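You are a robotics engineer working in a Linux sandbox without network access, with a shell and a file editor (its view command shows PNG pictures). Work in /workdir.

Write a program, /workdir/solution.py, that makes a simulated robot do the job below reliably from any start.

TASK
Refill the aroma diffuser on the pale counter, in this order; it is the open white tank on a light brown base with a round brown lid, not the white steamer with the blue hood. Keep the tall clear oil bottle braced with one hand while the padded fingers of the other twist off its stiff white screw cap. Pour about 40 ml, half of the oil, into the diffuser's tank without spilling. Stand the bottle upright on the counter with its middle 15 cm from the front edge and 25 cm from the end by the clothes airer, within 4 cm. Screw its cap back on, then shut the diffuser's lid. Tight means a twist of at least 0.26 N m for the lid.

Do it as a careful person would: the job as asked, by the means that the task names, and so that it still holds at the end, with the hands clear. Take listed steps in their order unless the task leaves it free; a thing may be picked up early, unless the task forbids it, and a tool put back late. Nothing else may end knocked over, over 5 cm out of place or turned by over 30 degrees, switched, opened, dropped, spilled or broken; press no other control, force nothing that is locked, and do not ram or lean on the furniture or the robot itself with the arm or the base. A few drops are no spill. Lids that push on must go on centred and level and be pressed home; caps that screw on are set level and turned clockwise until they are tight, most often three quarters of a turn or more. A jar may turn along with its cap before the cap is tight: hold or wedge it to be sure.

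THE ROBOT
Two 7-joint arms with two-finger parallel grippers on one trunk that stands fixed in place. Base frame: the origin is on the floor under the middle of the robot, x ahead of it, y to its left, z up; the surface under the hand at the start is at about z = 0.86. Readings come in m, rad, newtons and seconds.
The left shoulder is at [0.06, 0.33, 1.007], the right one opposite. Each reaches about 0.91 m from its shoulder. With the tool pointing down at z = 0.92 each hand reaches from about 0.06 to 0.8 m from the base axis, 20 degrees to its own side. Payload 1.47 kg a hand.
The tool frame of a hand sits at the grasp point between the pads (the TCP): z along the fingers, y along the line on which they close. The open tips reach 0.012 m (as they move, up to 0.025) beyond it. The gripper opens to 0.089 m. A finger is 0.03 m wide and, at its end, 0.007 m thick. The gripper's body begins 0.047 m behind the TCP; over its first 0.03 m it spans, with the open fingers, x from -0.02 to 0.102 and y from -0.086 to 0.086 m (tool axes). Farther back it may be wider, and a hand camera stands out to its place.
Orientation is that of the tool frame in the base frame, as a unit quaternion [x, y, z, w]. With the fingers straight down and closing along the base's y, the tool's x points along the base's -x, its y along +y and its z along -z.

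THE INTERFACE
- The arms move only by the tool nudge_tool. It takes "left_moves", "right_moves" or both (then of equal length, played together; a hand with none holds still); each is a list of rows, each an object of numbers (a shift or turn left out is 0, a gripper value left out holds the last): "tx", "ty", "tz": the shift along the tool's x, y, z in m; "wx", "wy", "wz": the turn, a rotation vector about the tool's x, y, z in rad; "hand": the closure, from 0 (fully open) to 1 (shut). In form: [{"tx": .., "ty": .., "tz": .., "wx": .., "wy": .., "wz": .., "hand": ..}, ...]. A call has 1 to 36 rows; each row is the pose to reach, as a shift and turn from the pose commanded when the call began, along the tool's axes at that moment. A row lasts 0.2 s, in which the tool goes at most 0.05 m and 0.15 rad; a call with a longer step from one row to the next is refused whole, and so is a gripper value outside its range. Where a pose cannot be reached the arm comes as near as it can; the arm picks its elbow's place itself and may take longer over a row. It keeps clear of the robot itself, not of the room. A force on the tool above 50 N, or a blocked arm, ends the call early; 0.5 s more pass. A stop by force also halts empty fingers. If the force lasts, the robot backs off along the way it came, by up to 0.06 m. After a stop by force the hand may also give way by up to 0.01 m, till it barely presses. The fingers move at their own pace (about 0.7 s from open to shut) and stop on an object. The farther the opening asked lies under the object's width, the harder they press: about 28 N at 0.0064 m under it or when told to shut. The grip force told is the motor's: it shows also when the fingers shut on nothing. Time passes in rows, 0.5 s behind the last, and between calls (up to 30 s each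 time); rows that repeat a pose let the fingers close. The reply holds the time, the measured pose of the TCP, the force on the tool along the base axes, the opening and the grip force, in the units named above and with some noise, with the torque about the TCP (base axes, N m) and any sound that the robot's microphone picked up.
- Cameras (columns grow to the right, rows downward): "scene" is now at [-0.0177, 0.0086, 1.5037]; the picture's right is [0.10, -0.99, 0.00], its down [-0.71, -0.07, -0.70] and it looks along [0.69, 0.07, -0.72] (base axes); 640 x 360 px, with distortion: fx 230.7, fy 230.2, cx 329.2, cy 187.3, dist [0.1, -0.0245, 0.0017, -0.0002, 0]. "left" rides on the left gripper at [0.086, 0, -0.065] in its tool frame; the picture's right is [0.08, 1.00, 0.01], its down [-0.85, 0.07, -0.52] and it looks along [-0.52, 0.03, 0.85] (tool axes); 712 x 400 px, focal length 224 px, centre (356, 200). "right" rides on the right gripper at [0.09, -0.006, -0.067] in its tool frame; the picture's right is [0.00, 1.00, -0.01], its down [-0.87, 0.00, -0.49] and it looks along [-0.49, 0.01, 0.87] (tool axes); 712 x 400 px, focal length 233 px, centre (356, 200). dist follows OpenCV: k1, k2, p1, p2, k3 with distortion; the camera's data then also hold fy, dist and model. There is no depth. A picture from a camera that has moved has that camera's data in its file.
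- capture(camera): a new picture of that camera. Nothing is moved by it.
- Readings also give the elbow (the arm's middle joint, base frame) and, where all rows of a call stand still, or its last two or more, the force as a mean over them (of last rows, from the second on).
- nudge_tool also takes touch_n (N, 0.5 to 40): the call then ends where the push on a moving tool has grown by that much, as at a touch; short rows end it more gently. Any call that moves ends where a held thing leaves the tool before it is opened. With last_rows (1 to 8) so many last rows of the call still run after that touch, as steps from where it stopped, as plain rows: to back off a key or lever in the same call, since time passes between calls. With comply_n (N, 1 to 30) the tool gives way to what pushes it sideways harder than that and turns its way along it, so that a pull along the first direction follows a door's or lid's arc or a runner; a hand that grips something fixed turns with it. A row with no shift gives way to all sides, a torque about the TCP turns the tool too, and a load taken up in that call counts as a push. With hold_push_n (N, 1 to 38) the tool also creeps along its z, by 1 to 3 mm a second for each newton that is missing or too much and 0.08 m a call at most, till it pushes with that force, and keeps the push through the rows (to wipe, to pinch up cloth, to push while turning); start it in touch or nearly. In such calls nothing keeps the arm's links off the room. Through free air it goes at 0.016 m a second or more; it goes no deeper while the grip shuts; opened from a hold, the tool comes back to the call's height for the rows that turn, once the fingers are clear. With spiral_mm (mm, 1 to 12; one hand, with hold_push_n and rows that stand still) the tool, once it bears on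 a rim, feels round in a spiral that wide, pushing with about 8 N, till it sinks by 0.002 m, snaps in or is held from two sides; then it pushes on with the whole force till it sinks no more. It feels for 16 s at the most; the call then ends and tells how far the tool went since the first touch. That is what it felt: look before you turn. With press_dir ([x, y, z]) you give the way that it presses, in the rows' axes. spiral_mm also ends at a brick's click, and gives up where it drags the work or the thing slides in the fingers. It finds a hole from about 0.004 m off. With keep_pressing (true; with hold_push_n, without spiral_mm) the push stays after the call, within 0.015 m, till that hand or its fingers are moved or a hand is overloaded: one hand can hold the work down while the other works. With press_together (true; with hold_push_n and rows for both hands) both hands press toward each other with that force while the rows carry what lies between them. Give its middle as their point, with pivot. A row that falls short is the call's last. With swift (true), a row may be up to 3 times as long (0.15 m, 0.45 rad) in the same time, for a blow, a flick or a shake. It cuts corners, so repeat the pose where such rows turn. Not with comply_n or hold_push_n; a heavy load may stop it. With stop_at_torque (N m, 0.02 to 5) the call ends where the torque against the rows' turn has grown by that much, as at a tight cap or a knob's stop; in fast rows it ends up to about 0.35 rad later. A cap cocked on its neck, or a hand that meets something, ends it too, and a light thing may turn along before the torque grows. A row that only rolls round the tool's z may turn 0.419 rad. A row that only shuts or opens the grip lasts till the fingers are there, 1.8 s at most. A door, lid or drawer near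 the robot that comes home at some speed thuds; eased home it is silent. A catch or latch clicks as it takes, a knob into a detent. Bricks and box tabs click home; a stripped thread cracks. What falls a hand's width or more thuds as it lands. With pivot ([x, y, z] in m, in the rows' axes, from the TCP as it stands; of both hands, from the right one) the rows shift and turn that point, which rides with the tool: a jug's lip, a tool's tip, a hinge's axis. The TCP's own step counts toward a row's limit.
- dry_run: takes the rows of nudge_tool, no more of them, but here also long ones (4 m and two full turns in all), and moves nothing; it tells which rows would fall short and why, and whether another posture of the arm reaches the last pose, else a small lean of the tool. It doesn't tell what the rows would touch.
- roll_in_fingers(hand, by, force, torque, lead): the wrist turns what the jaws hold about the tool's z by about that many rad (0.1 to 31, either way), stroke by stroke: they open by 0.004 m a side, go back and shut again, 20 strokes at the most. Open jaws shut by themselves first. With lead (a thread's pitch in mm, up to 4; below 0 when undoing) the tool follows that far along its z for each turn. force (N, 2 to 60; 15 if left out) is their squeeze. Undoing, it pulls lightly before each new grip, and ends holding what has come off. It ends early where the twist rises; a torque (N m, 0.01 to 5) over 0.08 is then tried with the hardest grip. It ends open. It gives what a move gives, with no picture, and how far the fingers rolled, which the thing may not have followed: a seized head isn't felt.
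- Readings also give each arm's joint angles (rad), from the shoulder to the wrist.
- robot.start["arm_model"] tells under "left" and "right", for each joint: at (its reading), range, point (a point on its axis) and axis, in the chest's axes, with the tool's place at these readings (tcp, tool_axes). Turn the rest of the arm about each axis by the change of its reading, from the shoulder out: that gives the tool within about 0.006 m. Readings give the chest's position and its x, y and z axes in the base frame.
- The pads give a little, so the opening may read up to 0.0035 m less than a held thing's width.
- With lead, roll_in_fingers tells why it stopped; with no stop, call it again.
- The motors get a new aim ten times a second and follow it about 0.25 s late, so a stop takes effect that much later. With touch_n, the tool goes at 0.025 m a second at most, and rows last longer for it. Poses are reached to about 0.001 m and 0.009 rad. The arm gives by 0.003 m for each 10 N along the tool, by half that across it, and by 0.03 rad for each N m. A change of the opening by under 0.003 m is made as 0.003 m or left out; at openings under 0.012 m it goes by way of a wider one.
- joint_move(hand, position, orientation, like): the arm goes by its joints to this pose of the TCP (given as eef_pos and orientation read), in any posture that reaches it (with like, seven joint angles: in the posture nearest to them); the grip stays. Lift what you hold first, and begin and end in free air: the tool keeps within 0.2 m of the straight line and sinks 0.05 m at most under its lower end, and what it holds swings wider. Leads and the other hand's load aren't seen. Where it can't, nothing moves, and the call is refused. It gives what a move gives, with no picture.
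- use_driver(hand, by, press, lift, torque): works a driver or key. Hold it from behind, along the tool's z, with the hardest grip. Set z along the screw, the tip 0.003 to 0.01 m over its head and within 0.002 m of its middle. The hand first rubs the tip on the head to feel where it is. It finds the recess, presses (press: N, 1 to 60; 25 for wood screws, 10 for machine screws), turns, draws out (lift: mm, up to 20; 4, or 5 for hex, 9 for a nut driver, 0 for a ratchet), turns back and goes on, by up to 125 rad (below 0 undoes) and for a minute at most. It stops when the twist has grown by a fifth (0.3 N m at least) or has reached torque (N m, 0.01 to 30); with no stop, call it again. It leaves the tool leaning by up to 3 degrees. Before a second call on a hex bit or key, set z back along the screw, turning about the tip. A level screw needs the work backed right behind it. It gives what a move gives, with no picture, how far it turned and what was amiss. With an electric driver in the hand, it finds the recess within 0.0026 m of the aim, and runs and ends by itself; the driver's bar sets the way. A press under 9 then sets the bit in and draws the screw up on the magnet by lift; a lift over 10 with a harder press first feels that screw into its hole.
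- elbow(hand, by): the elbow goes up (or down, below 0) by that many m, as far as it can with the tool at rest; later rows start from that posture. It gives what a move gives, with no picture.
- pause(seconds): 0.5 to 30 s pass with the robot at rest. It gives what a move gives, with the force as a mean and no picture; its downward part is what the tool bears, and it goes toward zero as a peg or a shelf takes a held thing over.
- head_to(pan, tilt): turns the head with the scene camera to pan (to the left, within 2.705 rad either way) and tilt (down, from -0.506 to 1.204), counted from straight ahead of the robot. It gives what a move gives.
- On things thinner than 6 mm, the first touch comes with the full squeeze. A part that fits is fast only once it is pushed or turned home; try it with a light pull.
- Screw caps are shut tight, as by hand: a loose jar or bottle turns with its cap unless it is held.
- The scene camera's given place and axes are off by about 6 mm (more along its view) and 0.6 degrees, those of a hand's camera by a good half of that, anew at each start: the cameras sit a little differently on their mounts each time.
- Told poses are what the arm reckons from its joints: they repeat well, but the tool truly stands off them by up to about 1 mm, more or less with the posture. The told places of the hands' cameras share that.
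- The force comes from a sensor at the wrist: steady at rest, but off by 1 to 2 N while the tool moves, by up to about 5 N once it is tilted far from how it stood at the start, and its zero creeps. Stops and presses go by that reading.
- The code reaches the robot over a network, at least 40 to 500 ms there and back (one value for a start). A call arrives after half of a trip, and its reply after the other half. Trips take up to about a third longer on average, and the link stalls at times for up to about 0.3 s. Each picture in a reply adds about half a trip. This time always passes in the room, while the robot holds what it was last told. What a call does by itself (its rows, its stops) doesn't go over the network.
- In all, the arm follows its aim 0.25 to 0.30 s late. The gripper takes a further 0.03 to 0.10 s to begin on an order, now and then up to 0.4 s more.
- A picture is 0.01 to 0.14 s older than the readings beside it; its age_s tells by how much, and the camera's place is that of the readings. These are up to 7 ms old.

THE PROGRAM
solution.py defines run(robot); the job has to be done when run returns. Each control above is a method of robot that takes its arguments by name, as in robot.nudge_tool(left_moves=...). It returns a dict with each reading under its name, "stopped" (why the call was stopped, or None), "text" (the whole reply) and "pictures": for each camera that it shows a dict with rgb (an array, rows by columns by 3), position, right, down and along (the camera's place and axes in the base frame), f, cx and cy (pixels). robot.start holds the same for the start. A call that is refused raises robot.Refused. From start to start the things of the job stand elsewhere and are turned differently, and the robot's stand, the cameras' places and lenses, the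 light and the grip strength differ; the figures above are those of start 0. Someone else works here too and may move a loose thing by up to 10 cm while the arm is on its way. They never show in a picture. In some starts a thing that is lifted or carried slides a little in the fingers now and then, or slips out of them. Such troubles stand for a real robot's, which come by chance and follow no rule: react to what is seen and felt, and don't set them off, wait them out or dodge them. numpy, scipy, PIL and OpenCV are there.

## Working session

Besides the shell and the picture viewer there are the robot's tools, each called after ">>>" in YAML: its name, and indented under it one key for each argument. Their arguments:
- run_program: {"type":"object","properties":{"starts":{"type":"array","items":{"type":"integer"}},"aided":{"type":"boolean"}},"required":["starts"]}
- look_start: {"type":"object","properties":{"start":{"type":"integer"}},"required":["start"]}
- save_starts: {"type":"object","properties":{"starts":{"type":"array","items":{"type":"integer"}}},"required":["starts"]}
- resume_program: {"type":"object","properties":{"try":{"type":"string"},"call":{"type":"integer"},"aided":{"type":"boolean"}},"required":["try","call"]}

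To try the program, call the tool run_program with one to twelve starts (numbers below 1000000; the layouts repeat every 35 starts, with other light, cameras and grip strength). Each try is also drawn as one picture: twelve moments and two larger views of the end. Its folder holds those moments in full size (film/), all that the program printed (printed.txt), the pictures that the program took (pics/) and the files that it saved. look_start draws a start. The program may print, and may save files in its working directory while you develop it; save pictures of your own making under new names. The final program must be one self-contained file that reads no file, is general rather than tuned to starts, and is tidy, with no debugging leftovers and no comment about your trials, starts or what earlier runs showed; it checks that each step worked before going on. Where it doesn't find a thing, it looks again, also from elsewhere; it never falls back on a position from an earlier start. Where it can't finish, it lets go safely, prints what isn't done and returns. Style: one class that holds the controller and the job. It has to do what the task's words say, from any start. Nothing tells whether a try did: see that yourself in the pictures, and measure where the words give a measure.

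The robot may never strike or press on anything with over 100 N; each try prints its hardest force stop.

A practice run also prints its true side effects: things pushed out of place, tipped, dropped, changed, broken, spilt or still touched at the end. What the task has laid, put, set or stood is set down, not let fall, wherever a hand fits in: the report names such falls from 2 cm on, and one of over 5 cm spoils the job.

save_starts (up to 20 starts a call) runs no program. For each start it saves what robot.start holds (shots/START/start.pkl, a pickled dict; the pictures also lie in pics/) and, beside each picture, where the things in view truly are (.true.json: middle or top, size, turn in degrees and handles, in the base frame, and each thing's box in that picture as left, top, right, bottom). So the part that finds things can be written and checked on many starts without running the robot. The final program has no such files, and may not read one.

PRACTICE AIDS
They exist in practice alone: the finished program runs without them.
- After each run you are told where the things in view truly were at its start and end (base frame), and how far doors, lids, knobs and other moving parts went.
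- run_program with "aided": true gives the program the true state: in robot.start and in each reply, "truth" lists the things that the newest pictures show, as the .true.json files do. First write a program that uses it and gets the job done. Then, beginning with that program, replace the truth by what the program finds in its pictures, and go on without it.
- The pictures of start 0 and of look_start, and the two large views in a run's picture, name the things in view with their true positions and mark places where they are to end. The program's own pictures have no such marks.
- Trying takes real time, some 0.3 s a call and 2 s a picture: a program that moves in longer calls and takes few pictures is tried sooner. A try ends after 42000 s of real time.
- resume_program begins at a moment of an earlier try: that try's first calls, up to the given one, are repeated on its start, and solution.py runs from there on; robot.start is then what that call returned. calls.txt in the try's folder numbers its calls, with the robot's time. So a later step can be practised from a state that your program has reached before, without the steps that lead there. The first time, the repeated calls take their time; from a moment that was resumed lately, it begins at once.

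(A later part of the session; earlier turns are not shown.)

```bash
cd /workdir && cat src/00_head.py src/05_init.py src/10_geom.py src/20_views.py
```

```text
"""Refill the aroma diffuser: uncap the oil, pour half of it, stand and cap the bottle, shut the lid.

The left hand holds the bottle from the side and pours; the right hand works the cap from above.
Things are found by fitting their shapes to the pictures. Lengths are in m, angles in degrees
unless they go to the robot, and volumes in ml. A pose is a pair (position, rotation matrix).
"""
import cv2
import numpy as np
from scipy.optimize import least_squares, minimize
from scipy.spatial.transform import Rotation, Slerp

UP = np.array([0.0, 0.0, 1.0])
HANDS = ("left", "right")
CAMERAS = ("scene", *HANDS)
ROW_TIME = 0.2

# Edges of a finger, measured from its pad in tool axes: both ends and the way out of the finger.
FINGER_EDGES = (((0.011, 0, 0.0115), (-0.011, 0, 0.0115), (0, -1, 0)),
                ((-0.014, 0, 0.009), (-0.014, 0, -0.016), (0, -1, 0)),
                ((0.014, 0.0015, 0.0115), (0.014, 0.0055, 0.0115), (0, 0, 1)),
                ((0.014, 0.0077, 0.01), (0.014, 0.0077, 0.001), (0, 1, 0)))

# Balls (x, y, z, radius) that hold a gripper with its camera, and its open fingers.
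HAND_BALLS = np.array([(0, 0.022, -0.075, 0.031), (0, -0.022, -0.075, 0.031), (0, 0, -0.125, 0.044), (0, 0, -0.19, 0.042),
                       (0, 0, -0.25, 0.046), (0.05, 0, -0.095, 0.018), (0.09, 0, -0.078, 0.024)])
OPEN_HAND_BALLS = np.vstack([HAND_BALLS] + [[(0, 0.046 * s, 0, 0.016), (0, 0.055 * s, -0.028, 0.018),
                                             (0, 0.064 * s, -0.055, 0.022)] for s in (-1, 1)])
SHUT_TIP = 0.025
ARM_SPAN = 0.66
TRUNK_RADIUS = 0.15

# The furniture, measured from the counter's front left corner.
COUNTER_HEIGHT = 0.86
COUNTER_THICKNESS = 0.035
WALL_DEPTH = 0.59
SHELF = (0.42, 0.37, 0.51)
AIRER_GAP = 0.28
GOAL = (0.15, 0.25)
POSTS = {"left": (0.17, 0.15, 0.25, 10), "right": (0.17, 0.64, 0.31, 22)}
USUAL_AZIMUTH = {"left": -85.0, "right": 70.0}

# The bottle, measured from the middle of its foot.
BODY_HALF = 0.0374
BODY_SQUARENESS = 3.15
RING_HEIGHT = 0.1085
BAND_HEIGHT = 0.0245
GRASP_HEIGHT = 0.065
BOTTLE_BALLS = np.array([(0, 0, z, radius) for z, radius in ((0.025, 0.045), (0.065, 0.044), (0.105, 0.044),
                                                             (0.145, 0.03), (0.175, 0.021), (0.2, 0.02))])
MOUTH_HEIGHT = 0.213
CAP_TOP = 0.216
CAP_RADIUS = 0.0185
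CAP_GRIP_HEIGHT = 0.208
CAP_TORQUE = 0.42
CAP_LENGTH = 0.03
# Its hollow: height, half width and squareness of the cross section.
HOLLOW = np.array([(0.003, 0.03, 3.15), (0.009, 0.035, 3.15), (0.122, 0.035, 3.15), (0.145, 0.026, 2.6),
                   (0.17, 0.013, 2.0), (0.213, 0.013, 2.0)])
CELL = 0.002
CARRY_TILT, POUR_START = 72.0, 92.0
DOSE = 40.0

# The diffuser, measured from the middle of its foot, and its lid, measured from the hinge.
RIM_HEIGHT = 0.115
HINGE = np.array([0.056, 0.0, 0.116])
LID_PROFILE = ((0.0, 0.054), (0.022, 0.054), (0.082, 0.007))
TAB_ROOT, TAB_PUSH, TAB_END, TAB_BACK = 0.109, 0.118, 0.128, 0.007


class DiffuserRefill:
    """The controller and the job."""

    def __init__(self, robot):
        self.robot = robot
        self.reading = robot.start
        self.random = np.random.default_rng(0)
        self.mounts = {hand: self.chain(self.inverse(self.camera_pose(robot.start["pictures"][hand])), self.pose(hand))
                       for hand in HANDS}
        self.camera_shift = {hand: np.zeros(3) for hand in HANDS}
        self.corner = self.counter_axes = self.diffuser = self.held = None
        self.neighbours = []
        self.neck_offset = np.zeros(3)
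        self.ring = self.outline(BODY_HALF, RING_HEIGHT, BODY_SQUARENESS, 56)
        self.label_lines = np.vstack([self.ring, self.outline(BODY_HALF, BAND_HEIGHT, BODY_SQUARENESS, 24)])
        across = np.arange(CELL / 2 - 0.04, 0.04, CELL)
        cells = self.grid(across, across, np.arange(HOLLOW[0, 0] + CELL / 2, MOUTH_HEIGHT, CELL))
        half, squareness = (np.interp(cells[:, 2:], HOLLOW[:, 0], HOLLOW[:, column]) for column in (1, 2))
        self.hollow = cells[np.sum(np.abs(cells[:, :2] / half) ** squareness, 1) < 1]
        self.diffuser_shape = (
            np.vstack([self.outline(half, z, 14.0, 16) for half, z in ((0.0645, 0.006), (0.0645, 0.038), (0.058, 0.046))]),
            np.vstack([self.outline(half, z, 4.0, 16) for half, z in ((0.05, 0.047), (0.05, RIM_HEIGHT))]),
            np.vstack([self.outline(radius, z, count=16) for z, radius in LID_PROFILE]) - [HINGE[0], 0, 0],
            self.grid([-TAB_END, -0.1], [-0.014, 0.014], [0.002, TAB_BACK]))

    # ------------------------------------------------------------------ geometry

    @staticmethod
    def unit(v):
        v = np.asarray(v, float)
        return v / np.maximum(np.linalg.norm(v, axis=-1, keepdims=True), 1e-9)

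    @staticmethod
    def heading(azimuth, dip=0.0):
        """Unit vector at this azimuth that dips below the level by this much."""
        a, d = np.broadcast_arrays(np.radians(azimuth), np.radians(dip))
        return np.stack([np.cos(a) * np.cos(d), np.sin(a) * np.cos(d), -np.sin(d)], -1)

    @staticmethod
    def azimuth(v):
        return np.degrees(np.arctan2(v[..., 1], v[..., 0]))

    @staticmethod
    def wrap(angle, period=360.0):
        return (angle + period / 2) % period - period / 2

    @staticmethod
    def turn(axis, angle=1.0):
        """Rotation matrices about axes whose length scales the angle."""
        v = np.asarray(axis, float) * np.radians(angle)[..., None]
        return Rotation.from_rotvec(v.reshape(-1, 3)).as_matrix().reshape(v.shape + (3,))

    @classmethod
    def frame(cls, z, x):
        """Axes with z as given and x as near to the given x as can be."""
        z = cls.unit(z)
        x = cls.unit(x - z * np.sum(x * z, -1, keepdims=True))
        return np.stack(np.broadcast_arrays(x, np.cross(z, x), z), -1)

    @staticmethod
    def place(pose, points):
        """Points given in the axes of a pose, in the frame that the pose is given in."""
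        return pose[0] + np.asarray(points, float) @ pose[1].T

    @staticmethod
    def chain(outer, inner):
        return outer[0] + (outer[1] @ inner[0][..., None])[..., 0], outer[1] @ inner[1]

    @staticmethod
    def inverse(pose):
        return -pose[0] @ pose[1], pose[1].T

    @classmethod
    def outline(cls, half, height, squareness=2.0, count=24):
        """Points round a level circle or rounded square."""
        rays = cls.heading(np.arange(count) * 360.0 / count)
        reach = np.sum(np.abs(rays) ** squareness, -1, keepdims=True) ** (1 / squareness)
        return half * rays / reach + height * UP

    @staticmethod
    def grid(*axes):
        return np.stack(np.meshgrid(*axes, indexing="ij"), -1).reshape(-1, len(axes))

    def search(self, score, start, spread, rounds=12, count=150):
        """Maximise a score that takes many parameter rows at once; gives the best row and its score."""
        best = np.array(start, float)
        mean, cov = best, np.diag(np.square(spread))
        for _ in range(rounds):
            rows = np.vstack([best, mean, self.random.multivariate_normal(mean, cov, count)])
            values = score(rows)
            elite = rows[np.argsort(-values)[:count // 8]]
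            cov = 0.25 * cov + 0.6 * (elite - mean).T @ (elite - mean) / len(elite)
            best, mean = elite[0], elite.mean(0)
        return best, values.max()

    def pose(self, hand):
        return (np.array(self.reading[hand + "_eef_pos"]),
                Rotation.from_quat(self.reading[hand + "_orientation"]).as_matrix())

    # ------------------------------------------------------------------ pictures

    @staticmethod
    def camera_pose(picture):
        return np.array(picture["position"]), np.stack([picture["right"], picture["down"], picture["along"]], -1)

    def make_view(self, camera, picture):
        """A picture with maps that hardly depend on the light: warm (red over blue) and pink."""
        view = dict(picture, camera=camera)
        if camera in HANDS:
            view["tool"] = self.chain(self.camera_pose(picture), self.mounts[camera])
            view["position"] = picture["position"] + view["tool"][1] @ self.camera_shift[camera]
        rgb = cv2.GaussianBlur(picture["rgb"].astype(np.float32), (0, 0), 0.7)
        red, green, blue = cv2.split(np.log(rgb + 15))
        view["light"] = (red + green + blue) / 3
        view["lit"] = (rgb.max(2) > 45).astype(np.float32)
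        usable = view["lit"] * (rgb.max(2) < 250)
        pale = (usable > 0) & (view["light"] > np.median(view["light"]))
        for name, tint in (("warm", red - blue), ("pink", (red + blue) / 2 - green)):
            view["raw_" + name] = tint
            view[name] = (tint - (np.median(tint[pale]) if pale.any() else 0)) * usable
        return view

    def look(self, camera):
        return self.make_view(camera, self.robot.capture(camera=camera)["pictures"][camera])

    @staticmethod
    def project(view, points):
        """Pixel indices of points; those behind the camera land far outside the picture."""
        rays = points - view["position"]
        depth = np.maximum(rays @ view["along"], 1e-3)
        x, y = rays @ view["right"] / depth, rays @ view["down"] / depth
        if "dist" in view:
            k1, k2, p1, p2, k3 = view["dist"]
            rr = np.minimum(x * x + y * y, 3.0)
            gain = 1 + rr * (k1 + rr * (k2 + rr * k3))
            x, y = (x * gain + 2 * p1 * x * y + p2 * (rr + 2 * x * x),
                    y * gain + 2 * p2 * x * y + p1 * (rr + 2 * y * y))
        return np.stack([view["cx"] + view["f"] * x, view["cy"] + view.get("fy", view["f"]) * y], -1) - 0.5

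    @staticmethod
    def sample(image, pixels):
        """Values of a map at pixel places, NaN outside it."""
        rows, columns = image.shape
        inside = np.all((pixels >= 0) & (pixels < [columns - 1, rows - 1]), -1)
        x, y = np.moveaxis(np.where(inside[..., None], pixels, 0), -1, 0)
        i, j = y.astype(int), x.astype(int)
        upper = image[i, j] + (x - j) * (image[i, j + 1] - image[i, j])
        lower = image[i + 1, j] + (x - j) * (image[i + 1, j + 1] - image[i + 1, j])
        return np.where(inside, upper + (y - i) * (lower - upper), np.nan)

    def calibrate_camera(self, view):
        """Correct a hand camera's given place until it sees the edges of its dark fingers where they are."""
        hand = view["camera"]
        half = self.reading[hand + "_grip_width"] / 2
        sides = np.array([[1, 1, 1], [1, -1, 1]])[:, None]
        points = (np.vstack([np.linspace(a, b, 8) for a, b, _ in FINGER_EDGES]) + [0, half, 0]) * sides
        outward = np.repeat([way for _, _, way in FINGER_EDGES], 8, 0) * sides

        def contrast(shifts, gap):
            outer, inner = (self.sample(view["light"], self.project(
                view, self.place(view["tool"], points + side * outward - shifts[:, None, None]))) for side in (gap, -gap))
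            return np.nan_to_num(np.tanh(outer - inner)).mean((1, 2))

        shifts = self.grid(*[np.arange(-0.012, 0.013, 0.003)] * 3)
        shift = shifts[contrast(shifts, 0.003).argmax()]
        for gap in (0.002, 0.0007):
            shift, _ = self.search(lambda rows: contrast(rows, gap), shift, [gap] * 3, 6, 64)
        quality = contrast(shift[None], 0.0015)[0]
        if quality > 0.4:
            self.camera_shift[hand] = self.camera_shift[hand] + shift
            view["position"] = view["position"] + view["tool"][1] @ shift
        return quality

    def read(self, view, name, points):
        return np.nan_to_num(self.sample(view[name], self.project(view, points)))

    def facing(self, view, places, offsets):
        """Points at offsets (toward the camera, across, up) from each place."""
        toward = self.unit((view["position"] - places) * [1, 1, 0])
        axes = np.stack(np.broadcast_arrays(toward, np.cross(UP, toward), UP), -2)
        return places[:, None] + np.asarray(offsets, float) @ axes

    def spot_contrast(self, view, name, places, radius, limit):
        """How far a ball at each place stands out in a map from what is seen round it."""
        axes = self.frame(places - view["position"], np.array([0.0, 0.1, 1.0])).transpose(0, 2, 1)
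        inner, outer = (np.clip(self.read(view, name, places[:, None] + self.outline(r, 0, count=10) @ axes) / limit,
                                -0.3, 1).mean(1) for r in (0.5 * radius, 1.9 * radius))
        return inner - 0.7 * outer
```

```bash
cd /workdir && cat src/30_room.py src/35_bottle.py src/40_arm.py src/45_motion.py
```

```text
    # ------------------------------------------------------------------ finding the counter and its things

    def on_counter(self, depth, along, height=0.0):
        """The point this far behind the front edge, from the left end and above the top."""
        return self.corner + np.stack(np.broadcast_arrays(depth, -along, height), -1) @ self.counter_axes.T

    def counter_places(self, height=0.0, step=0.01):
        depth, along = self.grid(np.arange(0.06, 0.6, step), np.arange(0.05, 0.8, step)).T
        return self.on_counter(depth, along, height)

    def fit_counter(self, views, height):
        """Fit the front edge and the left end, where the pale top meets the dark below it."""
        def contrasts(rows, gap):
            corner = np.c_[rows[:, :2], np.full(len(rows), height)]
            back, along = self.heading(rows[:, 2]), self.heading(rows[:, 2] - 90)
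            sums = []
            for run, inward, length in ((along, back, 0.8), (back, along, 0.3), (-along, back, 0.12)):
                steps = []
                for view in views:
                    sees_side = np.sum((view["position"] - corner) * inward, -1, keepdims=True) < 0
                    edge = ((corner - COUNTER_THICKNESS * sees_side * UP)[:, None]
                            + np.linspace(0.01, length, 20)[:, None] * run[:, None])
                    inner, outer = (self.sample(view["light"], self.project(view, edge + side * inward[:, None]))
                                    for side in (gap, -gap))
                    steps.append(np.nan_to_num(np.tanh((inner - outer) / 0.6)).mean(1))
                sums.append(np.mean(steps, 0))
            return np.array([sums[0], sums[1] - 0.7 * np.maximum(sums[2], 0)])

        rows = self.grid(np.arange(0.06, 0.44, 0.025), np.arange(0.15, 0.55, 0.025), np.arange(-15, 16, 3.0))
        best = rows[contrasts(rows, 0.025).sum(0).argmax()]
        for gap in (0.012, 0.004):
            best, _ = self.search(lambda r: contrasts(r, gap).sum(0), best, [gap, gap, 100 * gap], 6, 80)
        self.corner, self.counter_axes = np.array([best[0], best[1], height]), self.turn(UP, best[2])
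        return contrasts(best[None], 0.008).min()

    def find_neighbours(self, views):
        """The tall things near the job as (place, radius, height): the blue hood and the pink pump."""
        found = []
        for name, limit, level, size, radius, height in (("warm", -0.22, 0.2, 0.05, 0.085, 0.24),
                                                         ("pink", 0.25, 0.155, 0.016, 0.035, 0.18)):
            places = self.counter_places(level, 0.008)
            values = np.mean([self.spot_contrast(view, name, places, size, limit) for view in views], 0)
            if values.max() > 0.15:
                found.append((places[values.argmax()] - level * UP, radius, height))
        return found

    def diffuser_poses(self, state):
        """Poses of the diffuser's foot and its lid; the state is (x, y, z, yaw, lid angle, two tilts)."""
        body = state[:3], self.turn([state[5], state[6], 0]) @ self.turn(UP, state[3])
        return body, self.chain(body, (HINGE, self.turn([0, 1, 0], state[4])))

    def diffuser_parts(self, state):
        """Corner points of base, tank, lid and tab."""
        body, lid = self.diffuser_poses(state)
        return [self.place(pose, part) for pose, part in zip((body, body, lid, lid), self.diffuser_shape)]

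    def spot_diffuser(self, views):
        """Rough state of the open diffuser: a white tank on a brown base, beside a raised brown lid."""
        places, lid = self.counter_places(), self.counter_places(0.17)
        parts = ((1.0, [(0.066, y, 0.025) for y in (-0.035, -0.012, 0.012, 0.035)]
                  + [(0.02, y, 0.035) for y in (-0.064, 0.064)]),
                 (-0.6, [(0.05, y, z) for y in (-0.03, 0, 0.03) for z in (0.07, 0.1)]),
                 (-0.6, [(0.105, y, 0) for y in (-0.04, 0, 0.04)] + [(0.02, y, 0.02) for y in (-0.105, 0.105)]))
        body = np.mean([sum(weight * np.clip(self.read(view, "warm", self.facing(view, places, offsets)) / 0.25,
                                             -0.3, 1).mean(1) for weight, offsets in parts) for view in views], 0)
        raised = np.mean([self.spot_contrast(view, "warm", lid, 0.045, 0.25) for view in views], 0)
        bodies, lids = np.argsort(-body)[:150], np.argsort(-raised)[:300]
        apart = places[lids] - places[bodies, None]
        total = body[bodies, None] + raised[lids] - ((np.linalg.norm(apart, axis=-1) - 0.082) / 0.04) ** 2
        i, j = np.unravel_index(total.argmax(), total.shape)
        return np.array([*places[bodies[i]], self.azimuth(apart[i, j]), 90, 0, 0])

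    def fit_diffuser(self, views, state, rounds=2):
        """Refine the diffuser's state by matching its drawn shape to the warm maps; gives it and the match."""
        patches = []
        for view in views:
            pixels = self.project(view, np.vstack(self.diffuser_parts(state)))
            pad = 0.15 * np.ptp(pixels, axis=0).max()
            limit = view["warm"].shape[::-1]
            low, high = (np.clip(p, 0, limit).astype(int) for p in (pixels.min(0) - pad, pixels.max(0) + pad))
            if np.min(high - low) < 20:
                continue
            size = np.round((high - low) * 170 / np.max(high - low)).astype(int)
            warm, lit = (cv2.resize(view[name][low[1]:high[1], low[0]:high[0]], tuple(size.tolist()))
                         for name in ("warm", "lit"))
            warm = np.clip(warm, -0.12, 0.35)
            warm = (warm - np.sum(warm * lit) / (lit.sum() + 1)) * lit
            weight = 0.3 if view["camera"] == "scene" else 1.0
            patches.append((view, low, size / (high - low), warm / (np.linalg.norm(warm) + 1e-6), lit, weight))

        def match(trial):
            parts, total = self.diffuser_parts(trial), 0.0
            ends = np.cumsum([len(part) for part in parts])[:-1]
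            for view, low, zoom, warm, lit, weight in patches:
                pixels = (self.project(view, np.vstack(parts)) - low + 0.5) * zoom - 0.5
                drawn = np.zeros_like(warm)
                for corners, tint in zip(np.split(np.clip(pixels * 16, -3e4, 3e4).astype(np.int32), ends),
                                         (1.0, -0.3, 1.0, 1.0)):
                    cv2.fillConvexPoly(drawn, cv2.convexHull(corners), tint, shift=4)
                drawn *= lit
                power = np.vdot(drawn, drawn) - drawn.sum() ** 2 / (lit.sum() + 1)
                total += weight * np.vdot(drawn, warm) / np.sqrt(power + 1)
            return total / (sum(patch[-1] for patch in patches) + 1e-9)

        def cost(steps):
            trial = state + steps * scale
            return (-match(trial) + 0.0004 * np.sum(trial[5:] ** 2) + 20 * (trial[2] - self.corner[2]) ** 2
                    + 0.002 * (trial[4] - np.clip(trial[4], 0, 95)) ** 2)

        scale = np.array([0.01, 0.01, 0.006, 12, 10, 2, 2])
        for _ in range(rounds):
            simplex = np.vstack([np.zeros(7), -np.eye(7)])
            fit = minimize(cost, simplex[0], method="Nelder-Mead",
                           options=dict(initial_simplex=simplex, maxfev=220, xatol=0.03, fatol=1e-4))
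            state, scale = state + fit.x * scale, -0.6 * scale
        return state, match(state)

    # ------------------------------------------------------------------ finding the bottle

    def line_map(self, view, blur):
        """The name of the view's map of thin blue lines, blurred by so many pixels."""
        name = "lines", blur
        if name not in view:
            lines = cv2.morphologyEx(-view["raw_warm"], cv2.MORPH_TOPHAT, np.ones((13, 13), np.uint8))
            lines = np.tanh(lines / 0.25)
            ridge = cv2.GaussianBlur(lines, (0, 0), blur) - cv2.GaussianBlur(lines, (0, 0), 4 + 1.5 * blur)
            view[name] = np.tanh(ridge * (1.5 + 1.5 * blur))
        return name

    def label_match(self, views, poses, blur):
        """How well the blue lines at the label's edges show where these bottle poses put them."""
        points = poses[0][:, None] + self.label_lines @ poses[1].swapaxes(1, 2)
        return np.mean([self.read(view, self.line_map(view, blur), points).mean(1) for view in views], 0)

    def fit_bottle(self, views, places):
        """Foot, yaw and match of the bottle that stands near one of the places."""
        def score(blur):
            return lambda rows: (self.label_match(views, (rows[:, :3], self.turn(UP, rows[:, 3])), blur)
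                                 - 30 * (rows[:, 2] - self.corner[2]) ** 2)

        rows = np.vstack([np.c_[places, np.full(len(places), yaw)] for yaw in (0, 30, 60)])
        values, found = score(3)(rows), []
        for _ in range(3):
            row = rows[values.argmax()]
            values[np.linalg.norm(rows[:, :3] - row[:3], axis=1) < 0.03] = -np.inf
            row, _ = self.search(score(2), row, [0.006, 0.006, 0.006, 15], 6, 96)
            found.append(self.search(score(1), row, [0.003, 0.003, 0.003, 5], 10, 96))
        row, match = max(found, key=lambda pair: pair[1])
        return row[:3], row[3], match

    def fit_held(self, view):
        """The bottle's pose in the left hand's axes, and the match; the grip flattens it a little."""
        grasp = self.place(self.held, GRASP_HEIGHT * UP)
        spread = np.array([0.012, 0.0015, 0.01, 4, 8, 1, 0.012])

        def poses(rows):
            axes = self.turn(rows[..., 3:6]) @ self.held[1]
            return grasp + rows[..., :3] - GRASP_HEIGHT * axes[..., 2], axes

        def drawn(rows):
            flat = np.diag([1, self.flattening(), 1]) + np.diag([0, 1, 0]) * rows[..., 6, None, None]
            return self.chain((view["tool"][0], view["tool"][1] @ flat), poses(rows))

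        def misses(row, middles, weights):
            pixels = self.project(view, self.place(drawn(row), self.ring))
            across = self.unit(np.roll(pixels, 1, 0) - np.roll(pixels, -1, 0)) @ [[0, 1], [-1, 0]]
            return np.r_[weights * np.sum((pixels - middles) * across, 1), 0.2 * row / spread]

        row = np.zeros(7)
        for blur, scale in ((8, 1.0), (3, 0.4)):
            row, _ = self.search(lambda rows: self.label_match([view], drawn(rows), blur)
                                 - 0.005 * np.sum((rows / spread) ** 2, 1), row, scale * spread, 10, 160)
        for _ in range(4):
            seen = self.trace_ring(view, drawn(row))
            row = least_squares(misses, row, x_scale=spread, loss="cauchy", f_scale=0.4, args=seen).x
        view["bottle"] = drawn(row)
        self.row = row
        foot, axes = poses(row)
        level = self.frame(axes[:, 2] * [1, 0, 1], axes[:, 0])
        return (foot * [1, 0, 1], level), self.label_match([view], drawn(row[None]), 1.5)[0]

    def flattening(self):
        return min(self.width("left") / (2 * BODY_HALF), 1.0)

    def trace_ring(self, view, pose):
        """Pixels in the middle of the label's upper blue line, near where a pose puts it, and their weights."""
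        pixels = self.project(view, self.place(pose, self.ring[:, None] + np.linspace(-0.005, 0.005, 41)[:, None] * UP))
        blue = np.nan_to_num(self.sample(-view["raw_warm"], pixels))
        blue -= np.percentile(blue, 25, axis=1, keepdims=True)
        shares = np.maximum(blue - blue.max(1, keepdims=True) / 2, 1e-9)[..., None]
        return np.sum(shares * pixels, 1) / shares.sum(1), np.minimum(blue.max(1) / 0.3, 1)

    # ------------------------------------------------------------------ what the arms can reach

    def arm_frames(self, hand, joints):
        """Tool poses, joint points and joint axes for rows of joint angles."""
        model, chest = self.robot.start["arm_model"][hand], np.array(self.robot.start["chest position"])
        axes, shift, points, lines = np.tile(np.eye(3), (len(joints), 1, 1)), chest, [], []
        for point, axis, angles in zip(model["point"], self.unit(model["axis"]), (joints - model["at"]).T):
            points.append(axes @ point + shift)
            lines.append(axes @ axis)
            cross, angles = np.cross(np.eye(3), axis), angles[:, None, None]
            axes = axes @ (np.eye(3) + np.sin(angles) * cross + (1 - np.cos(angles)) * (cross @ cross))
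            shift = points[-1] - axes @ point
        tool = axes @ model["tcp"] + shift, axes @ np.transpose(model["tool_axes"])
        return tool, np.stack(points, 1), np.stack(lines, 1)

    def trace_arm(self, hand, paths):
        """Follow paths (path, step) from the present posture: forearm points, and the reach to spare in m."""
        low, high = np.transpose(self.robot.start["arm_model"][hand]["range"])
        joints = np.tile(self.reading[hand + "_joint angles"], (len(paths[0]), 1))
        traced, spare, self.dbg = [], [], []
        for position, axes in zip(paths[0].swapaxes(0, 1), paths[1].swapaxes(0, 1)):
            for _ in range(4):
                tool, points, lines = self.arm_frames(hand, joints)
                error = np.c_[position - tool[0], 0.125 * np.cross(tool[1], axes, axis=1).sum(2)]
                rates = np.concatenate([np.cross(lines, tool[0][:, None] - points), 0.25 * lines], 2)
                step = (rates @ np.linalg.solve(rates.swapaxes(1, 2) @ rates + 2e-4 * np.eye(6), error[..., None]))[..., 0]
                joints = np.clip(joints + step / np.maximum(1, 3 * np.abs(step).max(1, keepdims=True)), low, high)
            forearm = np.linspace(points[:, 4], points[:, 3], 5, axis=1)
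            traced.append(np.concatenate([forearm, forearm[:, :2] + 0.065 * lines[:, 5:6]], 1))
            self.dbg.append(joints)
            stretch = np.linalg.norm(points[:, 4] - points[:, 0], axis=1)
            spare.append(np.min([0.2 * np.minimum(joints - low, high - joints).min(1), ARM_SPAN - stretch,
                                 0.06 - 10 * np.linalg.norm(error, axis=1)], 0))
        return np.stack(traced, 1), np.stack(spare, 1)

    def room_distance(self, points, things, lid=True):
        """Distance of points from the furniture, the diffuser and upright things (place, radius, height)."""
        def outside(*gaps):
            gaps = np.array(gaps)
            return np.linalg.norm(np.maximum(gaps, 0), axis=0) + np.minimum(gaps.max(0), 0)

        depth, left, height = np.moveaxis((points - self.corner) @ self.counter_axes, -1, 0)
        gaps = [height, WALL_DEPTH - depth, outside(SHELF[0] - depth, -left - SHELF[1], SHELF[2] - height),
                outside(AIRER_GAP - left, -depth), np.linalg.norm(points[..., :2], axis=-1) - TRUNK_RADIUS]
        gaps += [outside(np.linalg.norm((points - place)[..., :2], axis=-1) - radius, height - top)
                 for place, radius, top in things]
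        body, hood = self.diffuser_poses(self.diffuser)
        local = self.place(self.inverse(body), points)
        for half, top, squareness in ((0.065, 0.046, 8), (0.051, RIM_HEIGHT, 4)):
            gaps.append(outside(np.linalg.norm(local[..., :2], squareness, -1) - half, local[..., 2] - top))
        if lid:
            x, y, z = np.moveaxis(self.place(self.inverse(hood), points), -1, 0)
            gaps.append(outside(np.hypot(x + HINGE[0], y) - np.interp(z, *zip(*LID_PROFILE)), -z, z - LID_PROFILE[-1][0]))
            gaps.append(outside(np.abs(x + TAB_ROOT) - (TAB_END - TAB_ROOT), np.abs(y) - 0.014, np.abs(z) - TAB_BACK))
        return np.min(gaps, 0)

    def rate_paths(self, hand, paths, balls, things, lid=True, first=0):
        """The least room, in m, that each path leaves to the arm and to balls on the tool, from a step on."""
        forearm, spare = self.trace_arm(hand, paths)
        centres = np.concatenate([paths[0][:, :, None] + balls[:, :3] @ paths[1].swapaxes(2, 3), forearm], 2)
        radii = np.r_[balls[:, 3], 0.048, 0.048, 0.052, 0.06, 0.075, 0.048, 0.048]
        return np.minimum((self.room_distance(centres[:, first:], things, lid) - radii).min((1, 2)), spare[:, first:].min(1))

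    # ------------------------------------------------------------------ moving

    @staticmethod
    def angle_between(first, second):
        return np.degrees(Rotation.from_matrix(first.T @ second).magnitude())

    @staticmethod
    def blend(poses, shares):
        """The poses at fractional indices into a list of poses."""
        marks = np.arange(len(poses))
        positions = np.transpose([np.interp(shares, marks, column) for column in zip(*(p for p, _ in poses))])
        return positions, Slerp(marks, Rotation.from_matrix([axes for _, axes in poses]))(shares).as_matrix()

    def routes(self, hand, pose_lists, steps=5):
        """Paths (path, step) from where the hand is through each list of poses."""
        paths = [self.blend([self.pose(hand), *poses], np.arange(1, steps * len(poses) + 1) / steps) for poses in pose_lists]
        return tuple(np.array(part) for part in zip(*paths))

    def follow(self, hand, poses, speed=0.18, spin=36.0, touch=None, rest=1):
        """Go through the poses, easing in and out. With a touch force, tells whether that ended the move."""
        poses = [self.pose(hand), *poses]
        times = np.cumsum([0] + [1e-4 + max(np.linalg.norm(b[0] - a[0]) / speed, self.angle_between(a[1], b[1]) / spin)
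                                 for a, b in zip(poses, poses[1:])])
        marks = np.linspace(0, times[-1], int(times[-1] / (29 * ROW_TIME)) + 2)
        for begin, end in zip(marks, marks[1:]):
            count = int((end - begin) / ROW_TIME) + 3
            pace = np.minimum(np.minimum(np.arange(1, count + 1), np.arange(count, 0, -1)), 3)
            moments = begin + (end - begin) * np.cumsum([*pace] + [0] * rest) / pace.sum()
            shifts, turns = self.chain(self.inverse(self.pose(hand)),
                                       self.blend(poses, np.interp(moments, times, np.arange(len(poses)))))
            rows = [dict(zip(("tx", "ty", "tz", "wx", "wy", "wz"), row))
                    for row in np.c_[shifts, Rotation.from_matrix(turns).as_rotvec()].tolist()]
            self.reading = self.robot.nudge_tool(**{hand + "_moves": rows}, **({"touch_n": touch} if touch else {}))
            if self.reading["stopped"]:
                if touch and "force on the tool changed" in self.reading["stopped"]:
                    return True
                raise RuntimeError(self.reading["stopped"])
        position, axes = self.pose(hand)
        if np.linalg.norm(position - poses[-1][0]) > 0.015 or self.angle_between(axes, poses[-1][1]) > 5:
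            raise RuntimeError(f"the {hand} hand did not get where it should")
        return False

    def shift(self, hand, by, **options):
        position, axes = self.pose(hand)
        return self.follow(hand, [(position + by, axes)], **options)

    def grip(self, hand, closure):
        self.reading = self.robot.nudge_tool(**{hand + "_moves": [{"hand": closure}] * 2})
        return self.width(hand)

    def width(self, hand):
        return self.reading[hand + "_grip_width"]

    def pointing(self, azimuth, dip=0.0):
        """Tool axes with the fingers along this heading; the camera is on top, or below past a dip of 90."""
        return self.frame(self.heading(azimuth, dip), self.heading(azimuth, dip - 90))

    def unwind(self, hand):
        """Roll a hand that points down to its usual turn, by the way that its last joint allows."""
        position, axes = self.pose(hand)
        sense = np.sign(self.robot.start["arm_model"][hand]["axis"][6][2])
        centring = -sense * np.degrees(self.reading[hand + "_joint angles"][6])
        angle = centring + self.wrap(USUAL_AZIMUTH[hand] - self.azimuth(axes[:, 0]) - centring)
        return [(position, self.turn(UP, share * angle) @ axes) for share in (1 / 3, 2 / 3, 1)]

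    def go_to_post(self, hand):
        """Take a hand to its waiting place, from which its camera overlooks the work."""
        depth, along, height, dip = POSTS[hand]
        rolls = self.unwind(hand) if self.pose(hand)[1][2, 2] < -0.98 else []
        self.follow(hand, [*rolls, (self.on_counter(depth, along, height), self.pointing(USUAL_AZIMUTH[hand], dip))])
        if hand == "left":
            self.raise_elbow(hand)

    def raise_elbow(self, hand):
        self.reading = self.robot.elbow(hand=hand, by=0.3)
```

```bash
cd /workdir && cat src/50_take.py src/55_cap.py src/58_oil.py 
```

```text
    # ------------------------------------------------------------------ looking round

    def survey(self):
        """Calibrate the hand cameras, then find the counter and what stands on it."""
        views = [self.make_view(*pair) for pair in self.robot.start["pictures"].items()]
        for view in views:
            if view["camera"] in HANDS:
                self.calibrate_camera(view)
        pan, tilt = self.reading["head pan, tilt"]
        for glance in (0.4, -0.4, None):
            if self.fit_counter(views, COUNTER_HEIGHT) > 0.1:
                break
            if glance is None:
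                raise RuntimeError("the counter's corner was not found")
            self.reading = self.robot.head_to(pan=pan + glance, tilt=tilt + 0.15)
            views.append(self.look("scene"))
        for hand in HANDS[::-1]:
            self.go_to_post(hand)
        later = [self.look(camera) for camera in CAMERAS]
        self.fit_counter(views + later, COUNTER_HEIGHT)
        self.neighbours = self.find_neighbours(views + later)
        self.find_diffuser(later)

    def find_diffuser(self, views):
        """Find the open diffuser where it was last seen or anywhere else; tells how far its tank has moved."""
        known = [] if self.diffuser is None else [self.diffuser]
        for pan in (0.3, -0.3, None):
            state, match = max((self.fit_diffuser(views, guess) for guess in [*known, self.spot_diffuser(views)]),
                               key=lambda pair: pair[1])
            if match > 0.4:
                self.diffuser = state
                return np.linalg.norm(state[:2] - known[0][:2]) if known else 0.0
            if pan is None:
                raise RuntimeError("the diffuser was not found")
            self.reading = self.robot.head_to(pan=pan, tilt=0.7)
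            views = [self.look("scene"), self.look("right")]

    def find_bottle(self):
        """Foot and yaw of the standing bottle, looked for from the waiting places too if need be."""
        for attempt in range(3):
            views = [self.look(camera) for camera in CAMERAS]
            foot, yaw, match = self.fit_bottle(views, self.counter_places(0, 0.008))
            if np.linalg.norm(views[1]["position"] - foot) < 0.36:
                foot, yaw, match = self.fit_bottle(views[1:2], foot + self.grid(*[np.arange(-0.02, 0.021, 0.005)] * 2, [0]))
            if match > 0.1:
                return foot, yaw
            if attempt == 0:
                for hand in HANDS:
                    self.shift(hand, -0.05 * self.pose(hand)[1][:, 2])
                    self.go_to_post(hand)
            else:
                self.follow("left", [(self.on_counter(0.2, 0.2, 0.33), self.pointing(-80, 35))])
        raise RuntimeError("the bottle was not found standing")

    # ------------------------------------------------------------------ taking the bottle

    def approach_poses(self, foot, azimuth):
        """The left hand's stations on its way to the bottle; the last is the grasp."""
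        grasp, between = foot + GRASP_HEIGHT * UP, (azimuth - 85) / 2
        return [(grasp - back * self.heading(a) + rise * UP, self.pointing(a))
                for a, back, rise in ((between, 0.17, 0.1), (azimuth, 0.125, 0.04), (azimuth, 0.08, 0), (azimuth, 0.001, 0))]

    def above_cap(self, foot, twist=0.0, rise=0.0):
        return foot + (CAP_GRIP_HEIGHT + rise) * UP, self.pointing(USUAL_AZIMUTH["right"] + twist, 90)

    def rate_grasps(self, feet, azimuths):
        """The room for the left hand to take the bottle from these sides and for the right to reach its cap."""
        ways = self.routes("left", [self.approach_poses(*pair) for pair in zip(feet, azimuths)], 3)
        tops = self.routes("right", [[self.above_cap(foot, rise=0.05)] for foot in feet])
        return np.minimum(self.rate_paths("left", ways, OPEN_HAND_BALLS, self.neighbours),
                          self.rate_paths("right", tops, HAND_BALLS, self.neighbours, first=-1))

    def take_bottle(self):
        """Close the left hand on two flat sides of the bottle, looking anew at each station on the way."""
        station, seen = 0, None
        for _ in range(24):
            foot, yaw = self.find_bottle()
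            if station and np.linalg.norm(foot - seen) > 0.025:
                self.shift("left", 0.04 * UP - 0.05 * self.pose("left")[1][:, 2])
                station = 0
                continue
            seen, self.corner[2] = foot, foot[2]
            if station == 0:
                faces = self.wrap(yaw + 90, 90) - 90
                skews = np.array([0, -4, 4, -8, 8])
                room = self.rate_grasps([foot] * len(skews), faces + skews)
                best = np.argmax(np.minimum(room, 0.015) - 0.001 * np.abs(skews))
                if room[best] < 0.01:
                    self.reset_bottle(foot, yaw)
                    continue
                azimuth, skew = faces + skews[best], skews[best]
            azimuth += self.wrap(yaw + skew - azimuth, 90)
            poses = self.approach_poses(foot, azimuth)
            if station < len(poses) - 1:
                self.follow("left", [poses[station]], 0.12)
                station += 1
            elif self.follow("left", [(poses[-1][0] - 0.06 * self.heading(azimuth), poses[-1][1]), poses[-1]], touch=8) \
                    or not self.close_on_bottle(foot, azimuth - skew):
                self.grip("left", 0.0)
                self.follow("left", poses[-2::-1], 0.1)
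                station = 0
            else:
                return
        raise RuntimeError("the bottle could not be taken")

    def close_on_bottle(self, foot, yaw):
        self.held = self.chain(self.inverse(self.pose("left")), (foot, self.turn(UP, yaw)))
        self.held[0][1] = 0
        if self.grip("left", 1.0) < 0.055:
            return False
        self.held, match = self.fit_held(self.look("left"))
        return match > 0.12

    def reset_bottle(self, foot, yaw):
        """With the right hand on its cap, stand the bottle so that the left hand can get at it."""
        options = self.grid(np.arange(-0.12, 0.05, 0.04), np.arange(-0.12, 0.13, 0.04), [-100, -88, -76])
        feet = foot + options * [1, 1, 0]
        depth = (feet - self.corner) @ self.counter_axes[:, 0]
        room = np.min([self.rate_grasps(feet, options[:, 2]), depth - 0.08, np.full(len(feet), 0.018),
                       self.room_distance(feet + 0.09 * UP, self.neighbours) - 0.06], 0)
        twists = self.wrap(options[:, 2] - yaw, 90)
        best = np.argmax(room - 0.05 * np.linalg.norm(options[:, :2], axis=1) - 1e-4 * np.abs(options[:, 2] + 88))
        first, last = -twists[best] / 2, twists[best] / 2
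        for _ in range(4):
            self.follow("right", [self.above_cap(foot, first, 0.06)])
            seen, (foot, _) = foot, self.find_bottle()
            if np.linalg.norm(foot - seen) < 0.015:
                break
        self.follow("right", [self.above_cap(foot, first, rise) for rise in (0.04, 0)], 0.05)
        if self.grip("right", 1.0) > 0.03:
            goal = np.array([*feet[best, :2], foot[2]])
            self.follow("right", [self.above_cap(foot, first, 0.008), self.above_cap(goal, last, 0.008)], 0.06, 25)
            self.shift("right", -0.012 * UP, speed=0.008, touch=4)
        self.grip("right", 0.0)
        self.shift("right", 0.05 * UP)
        self.go_to_post("right")

    # ------------------------------------------------------------------ the cap

    def bottle_pose(self):
        return self.chain(self.pose("left"), self.held)

    def on_neck(self, rise=0.0):
        """The right hand's pose on the cap of the held bottle, or so far above it."""
        return self.place(self.bottle_pose(), self.neck_offset + (CAP_GRIP_HEIGHT + rise) * UP), self.pointing(USUAL_AZIMUTH["right"], 90)

    def holds_cap(self):
        return abs(self.width("right") - 2 * CAP_RADIUS) < 0.005

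    def unscrew_cap(self):
        self.follow("right", [self.on_neck(0.05)])
        self.follow("right", [self.on_neck()], 0.05)
        for _ in range(3):
            self.grip("right", 1.0)
            if not self.holds_cap():
                raise RuntimeError("the fingers missed the cap")
            self.reading = self.robot.roll_in_fingers(hand="right", by=-12, force=60, lead=-3, torque=2.0)
            if "come off" in (self.reading["stopped"] or ""):
                break
        self.neck_offset = self.place(self.inverse(self.bottle_pose()), self.pose("right")[0]) * [1, 1, 0]
        self.grip("right", 1.0)
        if self.shift("right", 0.04 * UP, touch=10) or not self.holds_cap():
            raise RuntimeError("the cap did not come off")
        self.go_to_post("right")

    def seat_cap(self):
        """Lower the cap over the neck. Where it lands on the rim, the torque tells which way to go."""
        for _ in range(8):
            self.follow("right", [self.on_neck(0.036)], 0.05)
            self.reading = self.robot.pause(seconds=0.5)
            free = np.array(self.reading["right_ft_torque"])
            self.follow("right", [self.on_neck(-0.006)], 0.01, touch=5)
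            if self.pose("right")[0][2] < self.on_neck(0.016)[0][2]:
                return
            self.shift("right", -0.003 * UP, speed=0.01)
            lean = np.cross(UP, np.array(self.reading["right_ft_torque"]) - free)
            self.shift("right", 0.007 * UP, speed=0.03)
            self.neck_offset = self.neck_offset + 0.002 * self.unit(lean) @ self.bottle_pose()[1]
        raise RuntimeError("the cap does not go over the neck")

    def screw_cap_on(self):
        if not self.holds_cap():
            raise RuntimeError("the cap has slipped from the fingers")
        self.follow("right", [self.on_neck(0.06)])
        self.seat_cap()
        for _ in range(3):
            self.reading = self.robot.roll_in_fingers(hand="right", by=12, force=60, lead=3, torque=CAP_TORQUE)
            if "rose to the torque" in (self.reading["stopped"] or ""):
                break
        else:
            raise RuntimeError("the cap does not get tight")
        self.grip("right", 0.0)
        self.shift("right", 0.04 * UP)
        self.go_to_post("right")
        self.release_bottle()

    def release_bottle(self):
        self.grip("left", 0.0)
        self.held = None
        self.shift("left", -0.085 * self.pose("left")[1][:, 2], speed=0.06)
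        self.go_to_post("left")

    # ------------------------------------------------------------------ the oil

    def oil_below(self, up, level):
        """The volume of the bottle's hollow under a level; up is given in the bottle's axes."""
        return 1e6 * CELL ** 3 * np.clip((level - self.hollow @ up) / CELL + 0.5, 0, 1).sum()

    def oil_kept(self, up):
        """What a bottle that is tipped past the level keeps behind its neck."""
        height, half, _ = HOLLOW[-2]
        return self.oil_below(up, height * up[2] - half * np.hypot(*up[:2]))

    def gauge_oil(self, view):
        """The volume in the tilted bottle, from the oil's edge against the label; None where no edge shows."""
        up = self.bottle_pose()[1][2]
        wall = self.outline(HOLLOW[2, 1], 0, BODY_SQUARENESS, 120)
        rise = (wall @ up - np.min(wall @ up)) / up[2]
        edge = (wall - rise[:, None] * UP)[rise < 0.025]
        tips = np.arange(0.035, 0.125, 0.0002)
        pixels = self.project(view, self.place(view["bottle"], edge + tips[:, None, None] * UP))
        yellow = np.nan_to_num(self.sample(view["raw_warm"] / 2 - view["raw_pink"], pixels))
        label = np.percentile(yellow[-200:], 40)
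        yellow = np.clip(yellow - label, 0, 0.2).mean(1)
        steps = yellow[:-20] - yellow[20:]
        if steps.max() < 0.04:
            return None
        self.tip_seen = tips[steps.argmax() + 10], steps.max()
        return self.oil_below(up, np.min(wall @ up) + tips[steps.argmax() + 10] * up[2])
```

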